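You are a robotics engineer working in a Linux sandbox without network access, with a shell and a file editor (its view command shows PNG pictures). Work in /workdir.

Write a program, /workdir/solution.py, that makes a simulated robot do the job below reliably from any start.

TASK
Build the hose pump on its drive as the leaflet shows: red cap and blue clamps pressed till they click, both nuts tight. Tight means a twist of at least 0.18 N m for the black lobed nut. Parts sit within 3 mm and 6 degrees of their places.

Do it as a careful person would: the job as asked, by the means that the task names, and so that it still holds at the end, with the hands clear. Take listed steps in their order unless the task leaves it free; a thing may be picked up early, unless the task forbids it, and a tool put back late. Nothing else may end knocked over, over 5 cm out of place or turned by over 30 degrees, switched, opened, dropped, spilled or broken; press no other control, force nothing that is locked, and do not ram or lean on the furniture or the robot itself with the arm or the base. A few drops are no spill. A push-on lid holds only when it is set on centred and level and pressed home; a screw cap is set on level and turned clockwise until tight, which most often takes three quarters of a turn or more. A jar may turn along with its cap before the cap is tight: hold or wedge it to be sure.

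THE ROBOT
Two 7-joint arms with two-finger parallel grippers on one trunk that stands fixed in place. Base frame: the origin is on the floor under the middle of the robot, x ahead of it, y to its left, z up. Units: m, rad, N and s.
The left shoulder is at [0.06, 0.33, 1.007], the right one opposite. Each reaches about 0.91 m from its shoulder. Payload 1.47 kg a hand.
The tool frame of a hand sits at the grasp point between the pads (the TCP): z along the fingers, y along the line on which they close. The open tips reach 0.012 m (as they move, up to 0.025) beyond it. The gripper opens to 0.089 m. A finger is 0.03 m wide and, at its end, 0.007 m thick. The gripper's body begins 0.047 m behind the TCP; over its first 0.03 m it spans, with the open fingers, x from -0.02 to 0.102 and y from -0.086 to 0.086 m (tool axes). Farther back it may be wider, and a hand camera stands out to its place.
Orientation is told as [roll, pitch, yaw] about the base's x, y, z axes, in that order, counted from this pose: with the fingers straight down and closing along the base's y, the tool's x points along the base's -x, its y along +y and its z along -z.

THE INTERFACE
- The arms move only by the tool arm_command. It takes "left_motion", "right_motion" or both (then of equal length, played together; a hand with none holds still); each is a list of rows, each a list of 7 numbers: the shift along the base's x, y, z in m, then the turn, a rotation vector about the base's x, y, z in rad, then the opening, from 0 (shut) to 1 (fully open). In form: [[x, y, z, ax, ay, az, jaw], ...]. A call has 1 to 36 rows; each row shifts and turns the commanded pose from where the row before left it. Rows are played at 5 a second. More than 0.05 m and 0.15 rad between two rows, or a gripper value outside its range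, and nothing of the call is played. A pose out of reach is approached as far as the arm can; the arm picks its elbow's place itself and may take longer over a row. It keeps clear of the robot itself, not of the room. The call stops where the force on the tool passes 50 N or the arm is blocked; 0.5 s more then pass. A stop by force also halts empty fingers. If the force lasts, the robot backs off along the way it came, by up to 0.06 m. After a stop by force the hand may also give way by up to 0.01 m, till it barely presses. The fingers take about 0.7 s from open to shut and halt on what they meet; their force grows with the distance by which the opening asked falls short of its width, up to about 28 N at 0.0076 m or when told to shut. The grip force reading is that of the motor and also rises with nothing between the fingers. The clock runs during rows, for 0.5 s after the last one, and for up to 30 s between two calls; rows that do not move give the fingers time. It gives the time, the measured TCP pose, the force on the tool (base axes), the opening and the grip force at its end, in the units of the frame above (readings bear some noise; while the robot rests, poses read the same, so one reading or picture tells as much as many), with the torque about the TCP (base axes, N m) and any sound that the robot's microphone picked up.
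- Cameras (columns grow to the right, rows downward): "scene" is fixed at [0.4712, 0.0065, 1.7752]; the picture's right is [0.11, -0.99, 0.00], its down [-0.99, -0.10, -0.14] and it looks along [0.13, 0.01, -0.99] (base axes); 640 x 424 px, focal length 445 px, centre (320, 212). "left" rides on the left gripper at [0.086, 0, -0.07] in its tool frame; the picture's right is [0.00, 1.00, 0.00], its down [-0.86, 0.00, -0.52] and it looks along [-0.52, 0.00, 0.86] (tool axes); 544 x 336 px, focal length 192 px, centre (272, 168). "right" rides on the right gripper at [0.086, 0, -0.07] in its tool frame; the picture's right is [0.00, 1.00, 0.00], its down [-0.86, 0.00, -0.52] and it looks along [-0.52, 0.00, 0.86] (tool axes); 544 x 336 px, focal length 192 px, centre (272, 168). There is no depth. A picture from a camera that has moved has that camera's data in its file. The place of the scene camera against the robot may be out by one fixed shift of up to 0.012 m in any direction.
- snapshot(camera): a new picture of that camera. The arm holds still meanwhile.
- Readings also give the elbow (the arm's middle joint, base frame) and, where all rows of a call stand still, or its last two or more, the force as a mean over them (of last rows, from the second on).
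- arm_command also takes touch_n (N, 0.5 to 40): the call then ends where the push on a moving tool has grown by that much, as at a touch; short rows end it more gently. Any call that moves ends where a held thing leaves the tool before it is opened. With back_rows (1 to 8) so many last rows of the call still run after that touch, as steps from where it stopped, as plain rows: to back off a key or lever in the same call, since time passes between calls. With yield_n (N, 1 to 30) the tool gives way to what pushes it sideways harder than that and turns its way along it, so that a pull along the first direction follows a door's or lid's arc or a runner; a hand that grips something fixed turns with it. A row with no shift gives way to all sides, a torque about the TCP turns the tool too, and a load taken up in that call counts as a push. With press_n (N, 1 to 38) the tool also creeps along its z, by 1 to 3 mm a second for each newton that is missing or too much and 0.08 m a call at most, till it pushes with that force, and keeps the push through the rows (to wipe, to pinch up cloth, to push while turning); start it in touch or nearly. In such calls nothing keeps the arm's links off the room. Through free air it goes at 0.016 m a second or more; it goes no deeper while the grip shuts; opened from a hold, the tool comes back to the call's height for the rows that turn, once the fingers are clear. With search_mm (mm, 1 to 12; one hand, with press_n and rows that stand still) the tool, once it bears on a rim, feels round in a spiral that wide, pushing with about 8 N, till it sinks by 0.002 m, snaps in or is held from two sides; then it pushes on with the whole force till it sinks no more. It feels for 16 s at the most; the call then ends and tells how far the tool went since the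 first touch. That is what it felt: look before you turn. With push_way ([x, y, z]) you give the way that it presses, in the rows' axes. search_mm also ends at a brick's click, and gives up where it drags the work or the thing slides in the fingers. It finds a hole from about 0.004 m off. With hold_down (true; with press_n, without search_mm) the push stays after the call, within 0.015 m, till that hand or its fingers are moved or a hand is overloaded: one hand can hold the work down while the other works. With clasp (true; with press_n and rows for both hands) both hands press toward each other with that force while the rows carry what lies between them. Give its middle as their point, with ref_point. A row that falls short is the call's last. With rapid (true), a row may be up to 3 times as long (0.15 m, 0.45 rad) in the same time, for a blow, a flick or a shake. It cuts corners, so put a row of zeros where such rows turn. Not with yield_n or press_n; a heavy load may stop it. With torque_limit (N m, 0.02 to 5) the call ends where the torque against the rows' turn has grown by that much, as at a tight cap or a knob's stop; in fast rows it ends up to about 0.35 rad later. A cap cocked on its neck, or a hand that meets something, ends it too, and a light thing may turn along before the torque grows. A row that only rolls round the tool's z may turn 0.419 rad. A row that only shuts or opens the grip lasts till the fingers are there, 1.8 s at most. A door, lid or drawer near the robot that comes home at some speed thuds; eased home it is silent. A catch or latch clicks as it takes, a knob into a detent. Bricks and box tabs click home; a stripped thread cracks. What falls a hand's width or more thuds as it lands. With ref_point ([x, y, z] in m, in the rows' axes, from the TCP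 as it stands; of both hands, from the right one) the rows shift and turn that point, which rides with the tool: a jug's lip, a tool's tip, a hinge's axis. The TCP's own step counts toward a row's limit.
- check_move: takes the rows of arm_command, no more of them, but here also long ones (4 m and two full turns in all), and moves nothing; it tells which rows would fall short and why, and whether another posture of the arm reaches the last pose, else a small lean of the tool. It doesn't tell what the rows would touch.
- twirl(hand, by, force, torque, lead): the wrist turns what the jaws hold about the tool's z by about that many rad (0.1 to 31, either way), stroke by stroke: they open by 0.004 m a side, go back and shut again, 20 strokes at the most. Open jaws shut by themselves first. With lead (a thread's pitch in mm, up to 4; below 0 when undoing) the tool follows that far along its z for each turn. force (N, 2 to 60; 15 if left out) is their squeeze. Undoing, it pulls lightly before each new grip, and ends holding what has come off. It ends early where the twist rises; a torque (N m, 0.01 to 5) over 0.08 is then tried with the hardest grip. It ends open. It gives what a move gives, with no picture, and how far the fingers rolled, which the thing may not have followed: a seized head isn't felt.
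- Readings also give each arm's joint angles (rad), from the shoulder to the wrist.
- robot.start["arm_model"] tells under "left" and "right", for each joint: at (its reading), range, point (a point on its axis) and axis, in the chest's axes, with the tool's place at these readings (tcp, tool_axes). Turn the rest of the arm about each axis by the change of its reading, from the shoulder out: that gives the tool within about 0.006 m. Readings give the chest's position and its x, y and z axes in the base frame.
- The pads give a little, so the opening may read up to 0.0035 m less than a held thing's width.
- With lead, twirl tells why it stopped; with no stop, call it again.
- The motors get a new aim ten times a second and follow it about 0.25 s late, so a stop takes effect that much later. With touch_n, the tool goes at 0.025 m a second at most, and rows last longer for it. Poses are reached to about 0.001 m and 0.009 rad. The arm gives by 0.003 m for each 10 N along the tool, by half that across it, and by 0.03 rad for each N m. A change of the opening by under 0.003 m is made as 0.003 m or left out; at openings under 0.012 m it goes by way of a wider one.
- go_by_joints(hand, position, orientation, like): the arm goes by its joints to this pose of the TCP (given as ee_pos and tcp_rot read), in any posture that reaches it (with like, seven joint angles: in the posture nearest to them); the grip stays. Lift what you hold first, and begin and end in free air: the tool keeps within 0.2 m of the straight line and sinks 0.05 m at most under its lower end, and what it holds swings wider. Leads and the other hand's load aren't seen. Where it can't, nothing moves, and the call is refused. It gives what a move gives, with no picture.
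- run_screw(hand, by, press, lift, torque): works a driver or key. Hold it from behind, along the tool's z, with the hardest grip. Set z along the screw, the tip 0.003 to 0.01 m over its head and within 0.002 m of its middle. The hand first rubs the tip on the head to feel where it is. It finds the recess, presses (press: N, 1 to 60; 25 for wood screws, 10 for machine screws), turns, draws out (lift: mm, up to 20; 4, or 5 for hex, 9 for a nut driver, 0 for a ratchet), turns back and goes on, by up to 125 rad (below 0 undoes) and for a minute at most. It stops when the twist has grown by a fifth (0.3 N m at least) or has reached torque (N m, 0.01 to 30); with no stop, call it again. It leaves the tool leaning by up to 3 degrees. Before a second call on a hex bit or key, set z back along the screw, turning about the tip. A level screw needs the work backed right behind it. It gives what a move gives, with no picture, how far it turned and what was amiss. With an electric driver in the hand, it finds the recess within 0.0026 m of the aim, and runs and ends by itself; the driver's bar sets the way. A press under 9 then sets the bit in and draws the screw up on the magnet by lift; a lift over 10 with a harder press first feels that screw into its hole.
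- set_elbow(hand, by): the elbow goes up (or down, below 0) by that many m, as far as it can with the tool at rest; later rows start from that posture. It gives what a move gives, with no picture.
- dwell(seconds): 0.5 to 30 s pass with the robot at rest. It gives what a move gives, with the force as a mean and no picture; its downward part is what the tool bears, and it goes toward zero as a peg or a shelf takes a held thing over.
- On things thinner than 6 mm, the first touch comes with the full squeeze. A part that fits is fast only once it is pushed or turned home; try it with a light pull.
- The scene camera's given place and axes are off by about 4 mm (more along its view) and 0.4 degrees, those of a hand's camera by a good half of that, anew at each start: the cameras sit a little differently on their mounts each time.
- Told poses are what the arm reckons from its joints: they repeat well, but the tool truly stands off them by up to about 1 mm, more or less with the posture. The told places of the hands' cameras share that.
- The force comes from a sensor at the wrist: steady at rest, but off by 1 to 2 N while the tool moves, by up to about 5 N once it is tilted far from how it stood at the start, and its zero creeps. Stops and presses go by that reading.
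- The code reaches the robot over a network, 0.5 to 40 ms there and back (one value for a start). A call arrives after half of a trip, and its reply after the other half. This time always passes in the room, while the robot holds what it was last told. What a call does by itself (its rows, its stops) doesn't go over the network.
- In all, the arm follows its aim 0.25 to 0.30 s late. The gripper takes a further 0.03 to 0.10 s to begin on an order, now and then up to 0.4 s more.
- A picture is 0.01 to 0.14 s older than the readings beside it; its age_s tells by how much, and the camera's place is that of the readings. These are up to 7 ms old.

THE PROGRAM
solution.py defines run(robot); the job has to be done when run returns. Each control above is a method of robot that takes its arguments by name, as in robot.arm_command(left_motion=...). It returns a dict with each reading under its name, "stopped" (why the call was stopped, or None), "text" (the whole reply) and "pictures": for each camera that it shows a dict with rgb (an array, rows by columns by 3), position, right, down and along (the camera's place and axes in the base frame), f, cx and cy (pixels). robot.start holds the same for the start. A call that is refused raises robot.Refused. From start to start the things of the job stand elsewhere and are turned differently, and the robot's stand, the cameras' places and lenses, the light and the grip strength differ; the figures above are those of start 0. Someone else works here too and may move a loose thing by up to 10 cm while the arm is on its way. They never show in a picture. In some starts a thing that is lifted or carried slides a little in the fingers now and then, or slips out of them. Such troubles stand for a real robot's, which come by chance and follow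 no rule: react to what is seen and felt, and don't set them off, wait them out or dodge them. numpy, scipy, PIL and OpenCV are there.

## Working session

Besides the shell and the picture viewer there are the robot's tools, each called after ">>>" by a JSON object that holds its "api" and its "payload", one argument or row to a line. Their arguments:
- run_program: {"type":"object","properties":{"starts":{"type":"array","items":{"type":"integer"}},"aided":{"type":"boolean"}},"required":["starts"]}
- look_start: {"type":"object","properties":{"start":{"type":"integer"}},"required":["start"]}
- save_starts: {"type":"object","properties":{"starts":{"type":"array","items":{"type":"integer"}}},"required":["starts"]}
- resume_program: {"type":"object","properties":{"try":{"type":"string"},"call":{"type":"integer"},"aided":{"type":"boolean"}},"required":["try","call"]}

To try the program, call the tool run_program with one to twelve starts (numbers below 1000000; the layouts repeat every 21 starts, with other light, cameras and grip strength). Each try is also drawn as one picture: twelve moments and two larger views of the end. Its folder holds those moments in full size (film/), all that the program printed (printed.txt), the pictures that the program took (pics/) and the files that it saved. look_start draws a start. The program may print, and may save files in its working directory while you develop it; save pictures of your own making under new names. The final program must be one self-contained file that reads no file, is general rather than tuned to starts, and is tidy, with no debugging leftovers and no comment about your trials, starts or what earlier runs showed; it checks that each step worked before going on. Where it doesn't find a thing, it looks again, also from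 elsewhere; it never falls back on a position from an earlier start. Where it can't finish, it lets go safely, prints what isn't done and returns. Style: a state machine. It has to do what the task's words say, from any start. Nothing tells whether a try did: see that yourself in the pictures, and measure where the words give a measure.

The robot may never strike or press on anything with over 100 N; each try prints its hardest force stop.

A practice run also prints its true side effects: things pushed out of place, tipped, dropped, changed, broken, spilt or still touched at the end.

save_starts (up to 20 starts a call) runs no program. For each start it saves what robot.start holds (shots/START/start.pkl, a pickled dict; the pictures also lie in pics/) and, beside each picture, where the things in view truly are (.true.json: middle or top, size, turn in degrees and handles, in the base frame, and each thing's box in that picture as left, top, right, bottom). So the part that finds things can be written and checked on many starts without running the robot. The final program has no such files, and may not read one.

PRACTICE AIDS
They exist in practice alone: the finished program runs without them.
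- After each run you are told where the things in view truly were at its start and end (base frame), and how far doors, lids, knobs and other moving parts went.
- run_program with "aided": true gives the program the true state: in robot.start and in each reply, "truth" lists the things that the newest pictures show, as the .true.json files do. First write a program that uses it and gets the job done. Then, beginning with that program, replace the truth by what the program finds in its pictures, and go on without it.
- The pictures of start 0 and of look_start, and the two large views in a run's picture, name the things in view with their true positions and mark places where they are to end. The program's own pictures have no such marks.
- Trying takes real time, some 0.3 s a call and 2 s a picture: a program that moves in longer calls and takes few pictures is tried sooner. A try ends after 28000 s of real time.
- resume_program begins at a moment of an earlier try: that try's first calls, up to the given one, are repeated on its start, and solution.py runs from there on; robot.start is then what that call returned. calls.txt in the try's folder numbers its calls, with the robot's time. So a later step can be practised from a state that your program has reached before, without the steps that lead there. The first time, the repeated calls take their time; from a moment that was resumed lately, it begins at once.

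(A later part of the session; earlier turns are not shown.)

>>> {"api": "resume_program", "payload": {
  "try": "014_start10",
  "call": 205,
  "aided": true
}}

```text
start 10: the program ran to its end; ended at 376 s after 20 calls; force stops 0; side effects: wp cap is still touched; picture: runs/018_start10/film.png
truly, at the start (base frame, m): pump drive middle [0.675, 0.185, 0.796], turned 12.0 degrees; cream pump track middle [0.696, 0.382, 0.758], turned 102.0 degrees; black pump rotor middle [0.569, 0.391, 0.756], turned -156.0 degrees; orange roller middle [0.51, -0.006, 0.75], turned -92.0 degrees; orange roller middle [0.455, 0.332, 0.75], turned 170.0 degrees; orange roller middle [0.439, 0.267, 0.75], turned -17.0 degrees; orange roller middle [0.644, -0.221, 0.75], turned -35.0 degrees; silver rotor plate middle [0.601, 0.624, 0.749], turned -47.0 degrees; clear pump cover middle [0.687, -0.035, 0.754], turned 110.0 degrees; blue tube clamp middle [0.54, 0.228, 0.746], turned 140.0 degrees; black lobed nut middle [0.477, -0.079, 0.748], turned 16.0 degrees; blue tube clamp middle [0.46, 0.093, 0.746], turned 91.0 degrees; black lobed nut middle [0.524, 0.135, 0.748], turned -121.0 degrees; red rotor cap middle [0.547, -0.073, 0.747], turned -83.0 degrees
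truly, at the end (base frame, m): pump drive middle [0.675, 0.185, 0.796], turned 12.0 degrees; cream pump track middle [0.696, 0.382, 0.758], turned 102.0 degrees; black pump rotor middle [0.674, 0.189, 0.816], turned -170.0 degrees; orange roller middle [0.657, 0.166, 0.815], turned -13.0 degrees; orange roller middle [0.65, 0.206, 0.815], turned 135.0 degrees; orange roller middle [0.698, 0.172, 0.815], turned -7.0 degrees; silver rotor plate middle [0.674, 0.189, 0.834], turned -80.0 degrees; clear pump cover middle [0.687, -0.035, 0.754], turned 110.0 degrees; blue tube clamp middle [0.54, 0.228, 0.746], turned 140.0 degrees; black lobed nut middle [0.477, -0.079, 0.748], turned 16.0 degrees; blue tube clamp middle [0.46, 0.093, 0.746], turned 91.0 degrees; black lobed nut middle [0.524, 0.135, 0.748], turned -121.0 degrees; red rotor cap middle [0.674, 0.189, 0.85], turned -50.0 degrees; pump leaflet middle [0.935, 0.381, 0.873], turned -76.0 degrees
   [209] 356s l 10 {'touch_n': 3} p=[674.1 190.4 882.5] F=[ 0.2 -0.5  0.8] Tz=0.00 w=0.0 TOUCH 9
touch [674.1 190.4 882.5] F [ 0.2 -0.5  0.8] lean 179.76 [] None
0 [674.2 190.4 882.4] F [ 0.2 -0.2  2.3] lean 179.71 [] None
1 [674.3 190.3 882.3] F [-0.4 -0.2  4.2] lean 179.71 [] None
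2 [674.2 190.3 882.3] F [-0.2 -0.8  6.1] lean 179.54 [] None
3 [674.2 190.3 882.2] F [-1.  -0.6  7.4] lean 179.54 [] None
4 [674.2 190.3 882.2] F [-1.6 -0.4  8.8] lean 179.54 [] None
5 [674.2 190.2 882.1] F [-2.7 -0.2 10.1] lean 179.54 [] None
6 [674.2 190.2 882.1] F [-3.   1.  12.8] lean 179.47 [] None
7 [674.1 190.2 882. ] F [-1.5  0.1 13.6] lean 179.30 [] None
8 [674.1 190.2 882. ] F [-2.3  0.5 14.9] lean 179.30 [] None
9 [674.1 190.2 882. ] F [-3.   1.1 16.4] lean 179.19 [] None
10 [674.  190.4 882.1] F [-2.6  0.2 18.7] lean 179.02 [] None
11 [674.  190.4 882.1] F [-3.4  0.3 20.1] lean 179.02 [] None
up [670.5 191.3 886.2] F [ 0.3 -0.2  0.4] lean 179.82 [] None
   [223] 371s l 10 {'touch_n': 3} p=[670.6 191.1 882.5] F=[-0.1 -0.2  0.6] Tz=0.00 w=0.0 TOUCH 5
touch [670.6 191.1 882.5] F [-0.1 -0.2  0.6] lean 179.82 [] None
   [224] 375s l 15 {'press_n': 30, 'yield_n': 4} p=[670.1 191.2 880.9] F=[-3.4  1.2 29.3] Tz=0.00 w=0.0 heard: snap
yield [670.1 191.2 880.9] F [-3.4  1.2 29.3] lean 178.16 ['heard: snap'] snap
after [670.1 191.2 880.9] F [-3.6  1.2 29.1] lean 178.16 [] None
calls 225 sim 375.6 real 52
```

```bash
cd /workdir; ls; wc -l src/*.py; cat src/a_head.py src/b_shapes.py src/c_models.py
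```

```text
old
pics
runs
shots
solution.py
src
start0
tmp
   85 src/a_head.py
  105 src/b_shapes.py
  119 src/c_models.py
  154 src/d_fit.py
  117 src/e_find.py
  224 src/f_arm.py
  235 src/g_plan.py
  287 src/h_job.py
 1326 total
import math
from functools import cached_property, lru_cache
from itertools import islice, product

import cv2
import numpy as np
from scipy.spatial import cKDTree
from scipy.spatial.transform import Rotation

MM = 1e-3
DEG = math.pi / 180
QUARTER, HALF, FULL = math.pi / 2, math.pi, 2 * math.pi
BENCH_Z = 0.74
X, Y, UP = np.eye(3)


# ---------------------------------------------------------------- poses

def wrap(angle, period=FULL):
    return (angle + period / 2) % period - period / 2


def turn(vector):
    return Rotation.from_rotvec(vector).as_matrix()


def length(vector):
    return np.linalg.norm(vector, axis=-1)


def unit(vector):
    return vector / (length(vector)[..., None] + 1e-12)


def bearing(vector):
    return math.atan2(vector[1], vector[0])


def heading(angle):
    return np.array([math.cos(angle), math.sin(angle), 0.0])


def at_height(xy, z):
    return np.concatenate([xy, np.broadcast_to(z, np.shape(xy)[:-1])[..., None]], -1)


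class Pose:
    """A rigid frame: rotation R and origin t."""

    def __init__(self, R=np.eye(3), t=(0, 0, 0)):
        self.R = np.array(R, float)
        self.t = np.array(t, float)

    @staticmethod
    def level(x, y, z, yaw=0.0):
        return Pose(turn(UP * yaw), (x, y, z))

    def __matmul__(self, other):
        return Pose(self.R @ other.R, self.R @ other.t + self.t)

    def __call__(self, points):
        return np.asarray(points) @ self.R.T + self.t

    def inverse(self):
        return Pose(self.R.T, -self.R.T @ self.t)

    def shifted(self, shift):
        return Pose(self.R, self.t + shift)

    def turned(self, vector, about=None):
        rotation, about = turn(vector), self.t if about is None else about
        return Pose(rotation @ self.R, about + rotation @ (self.t - about))

    def turn_to(self, other):
        return Rotation.from_matrix(other.R @ self.R.T).as_rotvec()

    @property
    def yaw(self):
        return bearing(self.R[:, 0])

    @property
    def lean(self):
        return math.acos(np.clip(self.R[2, 2], -1, 1))


# ---------------------------------------------------------------- shapes (outlines in mm)

def arc(x, y, radius, first, last, count):
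    angles = np.radians(np.linspace(first, last, count))
    return np.stack([x + radius * np.cos(angles), y + radius * np.sin(angles)], 1)


def circle(radius, x=0.0, y=0.0):
    return arc(x, y, radius, 0, 360, 49)[:-1]


def box(width, depth, x=0.0, y=0.0):
    return np.array([[-1, -1], [1, -1], [1, 1], [-1, 1]]) * [width / 2, depth / 2] + [x, y]


def mirrored(half):
    return np.vstack([half, np.array(half)[::-1] * [-1, 1]])


def along_outline(loop, spacing):
    """Evenly spaced points on a closed outline, and its direction at each."""
    sides = np.roll(loop, -1, 0) - loop
    lengths = length(sides)
    ends = np.cumsum(lengths)
    count = max(12, round(ends[-1] / spacing))
    at = (np.arange(count) + 0.5) * ends[-1] / count
    side = np.searchsorted(ends, at)
    ways = sides[side] / lengths[side, None]
    return loop[side] + ways * (at - ends[side] + lengths[side])[:, None], ways


def outward(ways):
    return ways[..., ::-1] * [1, -1]


class Prism:
    """An anticlockwise outline, with holes, drawn out from z0 to z1."""
    CELL = 0.25 * MM
    SKIN = 0.4 * MM

    def __init__(self, outline, z0, z1, holes=(), foot=True):
        self.loops = [np.array(outline, float) * MM] + [np.array(hole, float)[::-1] * MM for hole in holes]
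        self.z0, self.z1, self.foot = z0 * MM, z1 * MM, foot
        self.low = np.append(self.loops[0].min(0), self.z0)
        self.high = np.append(self.loops[0].max(0), self.z1)

    @cached_property
    def core(self):
        """Raster of the section, less a skin so that grazing rays pass."""
        width, height = np.ceil((self.high - self.low)[:2] / self.CELL).astype(int) + 1
        raster = np.zeros((height, width), np.uint8)
        cv2.fillPoly(raster, [np.round((loop - self.low[:2]) / self.CELL).astype(np.int32) for loop in self.loops], 1)
        return cv2.erode(raster, np.ones((5, 5), np.uint8), borderValue=0) > 0

    @cached_property
    def marrow(self):
        """Some hundred points within the prism, close under its top."""
        step = max(1, round(math.sqrt(self.core.sum() / 150)))
        cells = np.argwhere(self.core[step // 2::step, step // 2::step])[:, ::-1] * step + step // 2
        return at_height(self.low[:2] + cells * self.CELL, self.z1 - self.SKIN)

    @cached_property
    def hull(self):
        """Points spread over the prism's walls and top."""
        spacing = max(5 * MM, (self.high - self.low).max() / 20)
        xy = along_outline(self.loops[0], spacing)[0]
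        heights = np.linspace(self.z0, self.z1, 2 + int((self.z1 - self.z0) / (1.5 * spacing)))
        return np.vstack([at_height(xy, z) for z in heights] + [self.marrow[::4]])

    def blocks(self, points, eye):
        """Which of the lines from the points to the eye pass through the prism."""
        way = eye - points
        way = np.where(np.abs(way) < 1e-9, 1e-9, way)
        a, b = (self.low + self.SKIN - points) / way, (self.high - self.SKIN - points) / way
        enter = np.maximum(np.minimum(a, b).max(1), 0)
        leave = np.minimum(np.maximum(a, b).min(1), 1)
        hit = enter < leave
        if hit.any():
            steps = enter[hit, None] + (leave - enter)[hit, None] * np.linspace(0, 1, 20)
            xy = points[hit, None, :2] + steps[..., None] * way[hit, None, :2]
            cell = np.round((xy - self.low[:2]) / self.CELL).astype(int)
            hit[hit] = self.core[cell[..., 1], cell[..., 0]].any(1)
        return hit

    def edges(self, eye, pixel):
        """Points, directions and weights of the edges that face the eye, a few pixels apart."""
        near, far = (self.z1, self.z0) if 2 * eye[2] > self.z0 + self.z1 else (self.z0, self.z1)
        height, spacing = self.z1 - self.z0, 2.5 * pixel
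        for loop in self.loops:
            xy, ways = along_outline(loop, spacing)
            wall = (unit(eye - at_height(xy, near))[:, :2] * outward(ways)).sum(1) * height / pixel
            thin = (wall > 0) & (wall < 3)
            yield (at_height(xy, np.where(thin, (near + far) / 2, near)), at_height(ways, 0.0),
                   np.where(thin & (wall > 1), 0.25, 1.0))
            if self.foot:
                yield at_height(xy[wall >= 3], far), at_height(ways[wall >= 3], 0.0), np.full((wall >= 3).sum(), 0.4)
            sides = unit(np.roll(loop, -1, 0) - loop)
            seen = ((eye[:2] - loop) * outward(sides)).sum(1) > 0
            sharp = (sides * np.roll(sides, 1, 0)).sum(1) < 0.7
            for corner in loop[(seen != np.roll(seen, 1)) | (sharp & seen)]:
                count = int(height * length(unit(eye - at_height(corner, near))[:2]) / spacing)
                z = self.z0 + (np.arange(count) + 0.5) / max(count, 1) * height
                yield at_height(np.tile(corner, (count, 1)), z), np.tile(UP, (count, 1)), np.full(count, 0.7)


# ---------------------------------------------------------------- the things of the job (sizes in mm)

class Pinch:
    """Two opposite faces of a part: their distance, the line across them and the point between them."""

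    def __init__(self, width, axis, centre, flat=True):
        self.width, self.axis, self.centre, self.flat = width * MM, np.array(axis), np.array(centre) * MM, flat


def all_round(width, step, first=0, z=0):
    return [Pinch(width, heading(angle * DEG), (0, 0, z), flat=False) for angle in np.arange(first, 180, step)]


class Kind:
    """A sort of thing.

    prisms: its solid, the main face first.
    tint: its range of each of a view's tints.
    period: the turn about its z after which it looks the same, 0 if it is round.
    pinches, tips: where it can be gripped, and how high over its underside the fingertips then stay.
    up: which of its axes points up once it is built in.
    """

    def __init__(self, name, count, prisms, tint, period, pinches=(), tips=0, up=UP):
        self.name, self.count, self.prisms, self.period = name, count, prisms, period
        self.tint = np.array(tint, np.float32).T
        self.pinches, self.tips, self.up = pinches, tips * MM, up

    @cached_property
    def hull(self):
        return np.vstack([prism.hull for prism in self.prisms])

    @cached_property
    def middle(self):
        return (self.hull.min(0) + self.hull.max(0)) / 2

    @cached_property
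    def radius(self):
        return length((self.hull - self.middle)[:, :2]).max()

    def resting(self, R, xy):
        """The pose in which it rests on the bench turned by R, with its middle over xy."""
        return Pose(R, at_height(xy - (R @ self.middle)[:2], BENCH_Z - (self.hull @ R[2]).min()))


ANY = (-9, 9)
BLACK = [(-9, -0.38), (-0.03, 0.06), (-0.09, 0.04)]
DECK = 58
STUDS = [(63.3, 0), (-63.3, 0)]
SOCKETS = [(30.1, -56.2), (-30.1, -56.2)]
PINS = arc(0, 0, 29.1, 45, 315, 4)

DRIVE = Kind("drive", 1,
             [Prism(box(159.4, 131.4, 0, -4), DECK - 5, DECK), Prism(box(154, 126, 0, -4), 0, DECK - 5, foot=False),
              Prism(circle(11.1), DECK, DECK + 1.5, foot=False), Prism(box(7.8, 7.8), DECK + 1.5, 83.8, foot=False),
              Prism(circle(3.4), 83.8, 112.5, foot=False)]
             + [Prism(circle(2.8, *xy), DECK, 109.5, foot=False) for xy in STUDS]
             + [Prism(box(32.8, 20.7, *xy), DECK, DECK + 8.4, [box(25.2, 13.1, *xy)]) for xy in SOCKETS],
             [(-0.2, 9), (-0.03, 0.04), (-0.09, 0.02)], FULL, all_round(8, 90), tips=DECK + 6)
ROTOR = Kind("rotor", 1,
             [Prism(circle(36.1), 0, 5), Prism(circle(8.8), 5, 26.2, [box(8.6, 8.6)])]
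             + [Prism(circle(2.6, *xy), 5, 33.2, foot=False) for xy in PINS],
             BLACK, QUARTER, all_round(18, 90), tips=9)
ROLLER = Kind("roller", 4, [Prism(circle(9.75), 0, 19.3, [circle(3.3)])],
              [ANY, (0.18, 0.7), (0.16, 9)], 0, all_round(19.7, 15, z=10), tips=5)
PLATE = Kind("plate", 1,
             [Prism(circle(35.8), 0, 4, [circle(3.6, *xy) for xy in PINS]), Prism(circle(11), 4, 16, [circle(3.7)])],
             [(-0.28, 9), (-0.03, 0.05), (-0.08, 0.035)], QUARTER, all_round(22, 45), tips=6.5)
CAP = Kind("cap", 1, [Prism(circle(8.3), 0, 13)], [ANY, (0.25, 9), (-0.05, 0.11)], 0, all_round(16.6, 15, z=7), tips=2.5)
CLAMP = Kind("clamp", 2,
             [Prism(mirrored([(11.9, -16.3), (11.9, 16.3), (6, 16.3), (3.7, 11.3), (4.3, 5.2), (3.1, 2.3), (1, 1.3)]),
                    0.2, 11.8)],
             [ANY, (-9, -0.1), (-9, -0.25)], FULL,
             [Pinch(24, X, (0, 0, 6)), Pinch(33, Y, (0, 0, 6)), Pinch(12, UP, (0, 0, 6))], tips=14, up=Y)
TRACK = Kind("track", 1,
             [Prism(np.vstack([mirrored(np.vstack([[(43.3, -40), (55.2, -40)], arc(63.4, 0, 10.7, -140, 140, 28),
                                                   arc(0, 0, 55.1, 8, 88, 22)])), arc(0, 0, 43.3, 180, 0, 46)]),
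                    0, 35.4, [circle(3.6, *xy) for xy in STUDS])],
             [(0, 9), (0, 0.1), (0.035, 0.16)], FULL,
             [Pinch(12, X, (49.2, -30, 0)), Pinch(12, X, (-49.2, -30, 0)), Pinch(14, Y, (0, 48, 0))], tips=20)
COVER = Kind("cover", 1,
             [Prism(mirrored(np.vstack([[(55.4, -39.7)], arc(63.3, 0, 11, -26, 45, 7), arc(0, 0, 55.1, 45, 88, 12)])),
                    0, 5, [circle(3.5, *xy) for xy in STUDS]),
              Prism(circle(17), 5, 28), Prism(box(70.4, 11.6, 0, -30.8), 5, 5.1)],
             [(-0.7, -0.12), (-0.18, -0.055), (-0.14, -0.01)], FULL, all_round(34.5, 15), tips=9)
NUT = Kind("nut", 2,
           [Prism(arc(0, 0, 11.8 + 0.8 * np.cos(np.arange(72) * 30 * DEG), 0, 355, 72), 5.5, 16.3, [circle(2.6)]),
            Prism(circle(7), 0, 5.5)],
           BLACK, 60 * DEG, all_round(23, 60, 30, z=11), tips=4)
LEAFLET = Kind("leaflet", 1, [Prism([(0, 0), (200, 0), (138, 283)], -210, 210)],
               [(-0.15, 9), (0, 0.25), (-0.05, 0.15)], FULL, up=Y)
BENCH = Kind("bench", 1, [], [(-0.6, 0.35), (-0.06, 0.06), (-0.06, 0.06)], 0)
PARTS = (COVER, TRACK, ROTOR, PLATE, CLAMP, ROLLER, CAP, NUT)
Y_UP = Pose(turn(X * QUARTER))


class Thing:
    """One thing of some kind, at a pose."""

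    def __init__(self, kind, pose, score=1.0):
        self.kind, self.pose, self.score = kind, pose, score

    @property
    def middle(self):
        return self.pose(self.kind.middle)

    @property
    def hull(self):
        return self.pose(self.kind.hull)

    @property
    def solid(self):
        return self.kind.prisms, self.pose

    @property
    def upright(self):
        return self.pose.R[2] @ self.kind.up > 0.9
```

```bash
cd /workdir; cat src/d_fit.py src/e_find.py
```

```text
# ---------------------------------------------------------------- fitting shapes to pictures

def lookup(image, uv):
    """Bilinear reading of an image at (rows, columns, 2) places."""
    return cv2.remap(image, uv.astype(np.float32), None, cv2.INTER_LINEAR, borderMode=cv2.BORDER_REPLICATE)


class View:
    """A picture, the place of its camera, and the solids that ride along and hide things in it."""

    def __init__(self, picture, told, mount=Pose(), screens=()):
        self.picture, self.rgb = picture, np.asarray(picture["rgb"])
        self.f = picture["f"]
        self.centre = np.array([picture["cx"], picture["cy"]]) - 0.5
        self.told, self.mount, self.screens = told, mount, list(screens)

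    @property
    def pose(self):
        return self.told @ self.mount

    @cached_property
    def slopes(self):
        image = cv2.GaussianBlur(self.rgb.astype(np.float32), (0, 0), 0.6)
        return cv2.Scharr(image, -1, 1, 0) / 32, cv2.Scharr(image, -1, 0, 1) / 32

    @cached_property
    def grain(self):
        return max(0.8, float(np.median(length(self.slopes[0]))))

    @cached_property
    def tints(self):
        """Lightness, red over green, and green over blue of each pixel, against the bench."""
        patch = at_height(Chart((0.55, -0.4), (0.8, 0.6), 0.01).xy.reshape(-1, 2), BENCH_Z)
        uv = self.project(patch[self.shows(patch)])
        bench = np.median(lookup(self.rgb, uv[None])[0] if len(uv) > 30 else self.rgb.reshape(-1, 3), 0)
        ratios = np.log((cv2.GaussianBlur(self.rgb.astype(np.float32), (0, 0), 0.6) + 8) / (bench + 8))
        return (ratios @ np.array([[1 / 3, 1 / 3, 1 / 3], [1, -1, 0], [0, 1, -1]]).T).astype(np.float32)

    def likeness(self, kind, uv):
        """From 0 to 1, how much these places have the kind's colour."""
        tints, (low, high) = lookup(self.tints, uv), kind.tint
        beyond = np.maximum(np.maximum(low - tints, tints - high), 0) / np.float32([0.08, 0.03, 0.03])
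        return np.exp(-0.5 * (beyond ** 2).sum(-1))

    def project(self, points):
        local = self.pose.inverse()(points)
        return self.centre + self.f * local[..., :2] / np.maximum(local[..., 2:], 1e-3)

    def pixel(self, point):
        """The size of a pixel at this point of the room."""
        return max(self.pose.inverse()(point)[2], 0.04) / self.f

    def inside(self, uv, margin=3):
        height, width = self.rgb.shape[:2]
        return (uv > margin).all(-1) & (uv < (width - 1 - margin, height - 1 - margin)).all(-1)

    def shows(self, points, solids=()):
        """Which points lie in the picture and behind none of the solids."""
        shown, eye = self.inside(self.project(points)), self.pose.t
        for prisms, pose in [*solids, *self.screens]:
            back = pose.inverse()
            for prism in prisms:
                shown &= ~prism.blocks(back(points), back(eye))
        return shown

    def colour(self, thing, others=()):
        """How much of the thing's colour is seen where it should be, and what share of it is in view."""
        points = thing.pose(thing.kind.prisms[0].marrow)
        shown = self.shows(points, others)
        if not shown.any():
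            return 0.0, 0.0
        return float(self.likeness(thing.kind, self.project(points[shown])[None]).mean()), float(shown.mean())

    def contrast(self, uv, normals, offsets):
        """The picture's slope across and along an edge, at these offsets from it in pixels."""
        spots = uv[:, None] + normals[:, None] * offsets[:, None]
        tangents = outward(normals)[:, None]
        slope_u, slope_v = (sum(lookup(s, spots + k * tangents) for k in (-1, 0, 1)) / 3 for s in self.slopes)
        return (length(slope_u * normals[:, None, :1] + slope_v * normals[:, None, 1:]),
                length(slope_u * tangents[..., :1] + slope_v * tangents[..., 1:]))


class Edges:
    """The edges of a solid that a view should show, as points in the solid's own frame."""

    def __init__(self, view, prisms, pose, others=()):
        self.view = view
        eye = pose.inverse()(view.pose.t)
        found = [edge for prism in prisms for edge in prism.edges(eye, view.pixel(pose((prism.low + prism.high) / 2)))]
        points, ways, weights = (np.concatenate(column) for column in zip(*found))
        shown = view.shows(pose(points), [(prisms, pose), *others])
        self.points, self.ways, self.weights = points[shown], ways[shown], weights[shown]

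    def match(self, pose, spread):
        """The points in the room, their normals in the picture, the offsets to its edges, and their worth."""
        view, world = self.view, pose(self.points)
        uv = view.project(world)
        normals = outward(unit(view.project(pose(self.points + 0.5 * MM * self.ways)) - uv))
        offsets = np.arange(-math.ceil(4 * spread) - 1, math.ceil(4 * spread) + 2) * 0.5
        across, along = view.contrast(uv, normals, offsets)
        before, here, after = across[:, :-2], across[:, 1:-1], across[:, 2:]
        clear = np.maximum(here - along[:, 1:-1] - view.grain, 0)
        worth = clear / (clear + 4 * view.grain) * (here >= before) * (here > after)
        best = np.argmax(worth * np.exp(-0.5 * (offsets[1:-1] / spread) ** 2), 1)
        before, here, after, worth = (a[np.arange(len(best)), best] for a in (before, here, after, worth))
        vertex = 0.25 * (before - after) / np.minimum(before - 2 * here + after, -1e-6)
        offset = offsets[1:-1][best] + np.clip(vertex, -0.25, 0.25)
        return world, normals, offset, self.weights * worth * np.exp(-0.5 * (offset / spread) ** 2)

    def equations(self, pose, spread):
        """How each offset changes with a shift and turn of the solid and of the camera; offsets; worth."""
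        world, normals, offset, worth = self.match(pose, spread)
        camera = self.view.pose
        local = camera.inverse()(world)
        rate = at_height(normals, -(normals * local[:, :2]).sum(1) / local[:, 2]) * self.view.f / local[:, 2:]
        pull = rate @ camera.R.T
        return np.hstack([pull, np.cross(world - pose.t, pull), -rate, -np.cross(local, rate)]), offset, worth


def slack(x, y, z, roll, pitch, yaw):
    """How far a guess may be out, from mm and degrees."""
    return np.array([x * MM, y * MM, z * MM, roll * DEG, pitch * DEG, yaw * DEG]) + 1e-7


FIXED = slack(0, 0, 0, 0, 0, 0)


def fit(views, prisms, guess, free, others=(), spreads=(3, 2, 1.5, 1, 1), axes=np.eye(3), mount_free=FIXED):
    """The pose near the guess at which the solid's edges agree best with the views, and the share that agree.

    With mount_free, the views' common camera mount is corrected along with it.
    """
    frame = np.eye(12)
    frame[:3, :3] = frame[3:6, 3:6] = axes
    stiffness = np.diag(np.concatenate([free, mount_free]) ** -2)
    pose, mount, moved, support = guess, views[0].mount, np.zeros(12), 0.0
    for index, spread in enumerate(spreads):
        if index % 3 == 0:
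            edges = [found for found in (Edges(view, prisms, pose, others) for view in views) if len(found.points)]
            if not edges:
                break
        rates, offsets, worth = (np.concatenate(column) for column in zip(*(e.equations(pose, spread) for e in edges)))
        support = worth.sum() / (sum(found.weights.sum() for found in edges) + 2)
        rates, worth = rates @ frame, worth * 2 / spread ** 2
        step = np.linalg.solve(rates.T @ (rates * worth[:, None]) + stiffness,
                               rates.T @ (worth * offsets) - stiffness @ moved)
        moved += step
        pose = guess.shifted(axes @ moved[:3]).turned(axes @ moved[3:6])
        if mount_free is not FIXED:
            for view in views:
                view.mount = mount @ Pose(turn(moved[9:]), moved[6:9])
    return pose, support


# ---------------------------------------------------------------- finding things on the bench

SEEN = 0.38
WORK_LOW, WORK_HIGH = np.array([0.3, -0.6]), np.array([1.0, 0.8])


class Chart:
    """A square grid over a part of the bench; columns run along x and rows along y."""

    def __init__(self, low, high, cell):
        self.low, self.cell = np.array(low), cell
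        self.xy = np.stack(np.meshgrid(*(np.arange(a, b, cell) for a, b in zip(low, high))), -1)

    def read(self, image, xy):
        return lookup(image, ((xy - self.low) / self.cell)[None])[0]

    def edge_field(self, view, z):
        """Where the grid at this height lies in the view, and the doubled direction of the edges there."""
        uv = view.project(at_height(self.xy, z))
        image = cv2.GaussianBlur(lookup(view.rgb.astype(np.float32), uv), (0, 0), 0.8)
        gx, gy = cv2.Scharr(image, -1, 1, 0) / 32, cv2.Scharr(image, -1, 0, 1) / 32
        scale = view.inside(uv) / ((gx * gx + gy * gy).sum(2) + (3 * view.grain) ** 2)
        return uv, np.float32((gx * gx - gy * gy).sum(2) * scale), np.float32((2 * gx * gy).sum(2) * scale)

    def mean_over(self, image, xy, weights):
        """For each cell, the weighted mean of the image over these offsets from it."""
        cells = np.round(xy / self.cell).astype(int)
        half = np.abs(cells).max()
        kernel = np.zeros((2 * half + 1,) * 2, np.float32)
        np.add.at(kernel, (cells[:, 1] + half, cells[:, 0] + half), weights / len(cells))
        return cv2.filter2D(image, -1, kernel, borderType=cv2.BORDER_CONSTANT)


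def peaks(view, chart, kind, height, outline, ways, inner, yaws, count):
    """Level poses at which an outline shows at this height, with the kind's colour inside; the likeliest first."""
    uv, straight, slanted = chart.edge_field(view, BENCH_Z + height)
    colour = np.float32(view.likeness(kind, uv) * view.inside(uv))
    best, best_yaw = np.zeros_like(colour), np.zeros_like(colour)
    for yaw in yaws:
        spin = turn(UP * yaw)[:2, :2].T
        doubled = 2 * (np.arctan2(ways[:, 1], ways[:, 0]) + yaw + QUARTER)
        edges = (chart.mean_over(straight, outline @ spin, np.cos(doubled))
                 + chart.mean_over(slanted, outline @ spin, np.sin(doubled)))
        score = edges * chart.mean_over(colour, inner @ spin, 1.0)
        best_yaw[score > best] = yaw
        best = np.maximum(best, score)
    for _ in range(count):
        peak = np.unravel_index(best.argmax(), best.shape)
        if best[peak] < 0.12:
            return
        yield Pose.level(*chart.xy[peak], BENCH_Z, best_yaw[peak])
        cv2.circle(best, peak[::-1], round(min(1.2 * length(outline).max(), 30 * MM) / chart.cell), 0, -1)


def best_fit(view, kind, guesses, others=()):
    """The thing on the bench, from whichever guess leads to the best agreement of its edges."""
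    free = slack(5, 5, 0, 0, 0, 10)
    tries = [fit([view], kind.prisms, guess, free, others, (2, 1.5, 1)) for guess in guesses]
    return Thing(kind, *fit([view], kind.prisms, max(tries, key=lambda tried: tried[1])[0], free, others, (1.5, 1, 1)))


def lines_across(view, kind, span, near, far, count):
    """Straight edges of this length that run across the robot's front with the kind's colour behind them."""
    line = np.stack([np.zeros(100), np.linspace(-span / 2, span / 2, 100)], 1)
    return peaks(view, Chart((near, -0.5), (far, 0.8), 3 * MM), kind, 0.0, line, np.tile(Y[:2], (100, 1)),
                 line + (0.012, 0), np.arange(-30 * DEG, 30 * DEG, 0.008 / span), count)


def find_front(view):
    """A pose on the bench's front edge, with its x pointing into the bench."""
    return next(lines_across(view, BENCH, 0.9, 0.25, 0.7, 1), None)


def find_leaflet(view):
    """The leaflet, by its foot line and then by its whole outline."""
    guesses = [line @ Pose(t=Y * aside * MM) @ Y_UP
               for line in lines_across(view, LEAFLET, 0.42, 0.65, 1.15, 50) for aside in range(-24, 25, 8)]
    return best_fit(view, LEAFLET, guesses) if guesses else None


def rated(view, thing, others):
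    """The thing, with its score lowered where its colour, or the bench round it, is not seen."""
    colour, share = view.colour(thing, others)
    round_it = at_height(thing.middle[:2] + circle(thing.kind.radius + 7 * MM), BENCH_Z)
    round_it = round_it[view.shows(round_it, [thing.solid, *others])]
    setting = view.likeness(BENCH, view.project(round_it)[None]).mean() if len(round_it) else 0
    thing.score *= colour * min(1, 3 * share) * min(1, 1.3 * setting)
    return thing


def guesses_at(kind, spot):
    """The poses that a thing found at this spot may have."""
    yaws = [0, HALF] if kind.period == FULL else np.arange(0, kind.period + 1e-6, 10 * DEG)
    return [spot.turned(UP * yaw) for yaw in yaws]


def find_things(view, kind, low, high, known):
    """The things of one kind that the view shows between two corners of the bench, the surest first."""
    face, others = kind.prisms[0], [thing.solid for thing in known]
    loops = [loop for prism in kind.prisms if abs(prism.z1 - face.z1) < 10 * MM for loop in prism.loops]
    outlines = [along_outline(loop, 2 * MM) for loop in loops if np.ptp(loop, axis=0).max() > 10 * MM]
    outline, ways = (np.vstack(column) for column in zip(*outlines))
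    chart = Chart(low, high, 3 * MM if kind.radius > 30 * MM else 2 * MM)
    steps = math.ceil(FULL * length(outline).max() / (2.5 * chart.cell)) if kind.period == FULL else 1
    spots = peaks(view, chart, kind, face.z1, outline, ways, face.marrow[:, :2],
                  np.arange(steps) * FULL / steps, 3 * kind.count + 3)
    things = [rated(view, best_fit(view, kind, guesses_at(kind, spot), others), others) for spot in spots]
    found = []
    for thing in sorted(things, key=lambda thing: -thing.score):
        points = thing.pose(face.marrow)
        behind = points + 0.1 * unit(points - view.pose.t)
        taken = [other.solid for other in (*known, *found) if other.kind is kind]
        if thing.score > SEEN and view.shows(behind, taken).sum() > 0.7 * view.shows(behind).sum():
            found.append(thing)
    return found
```

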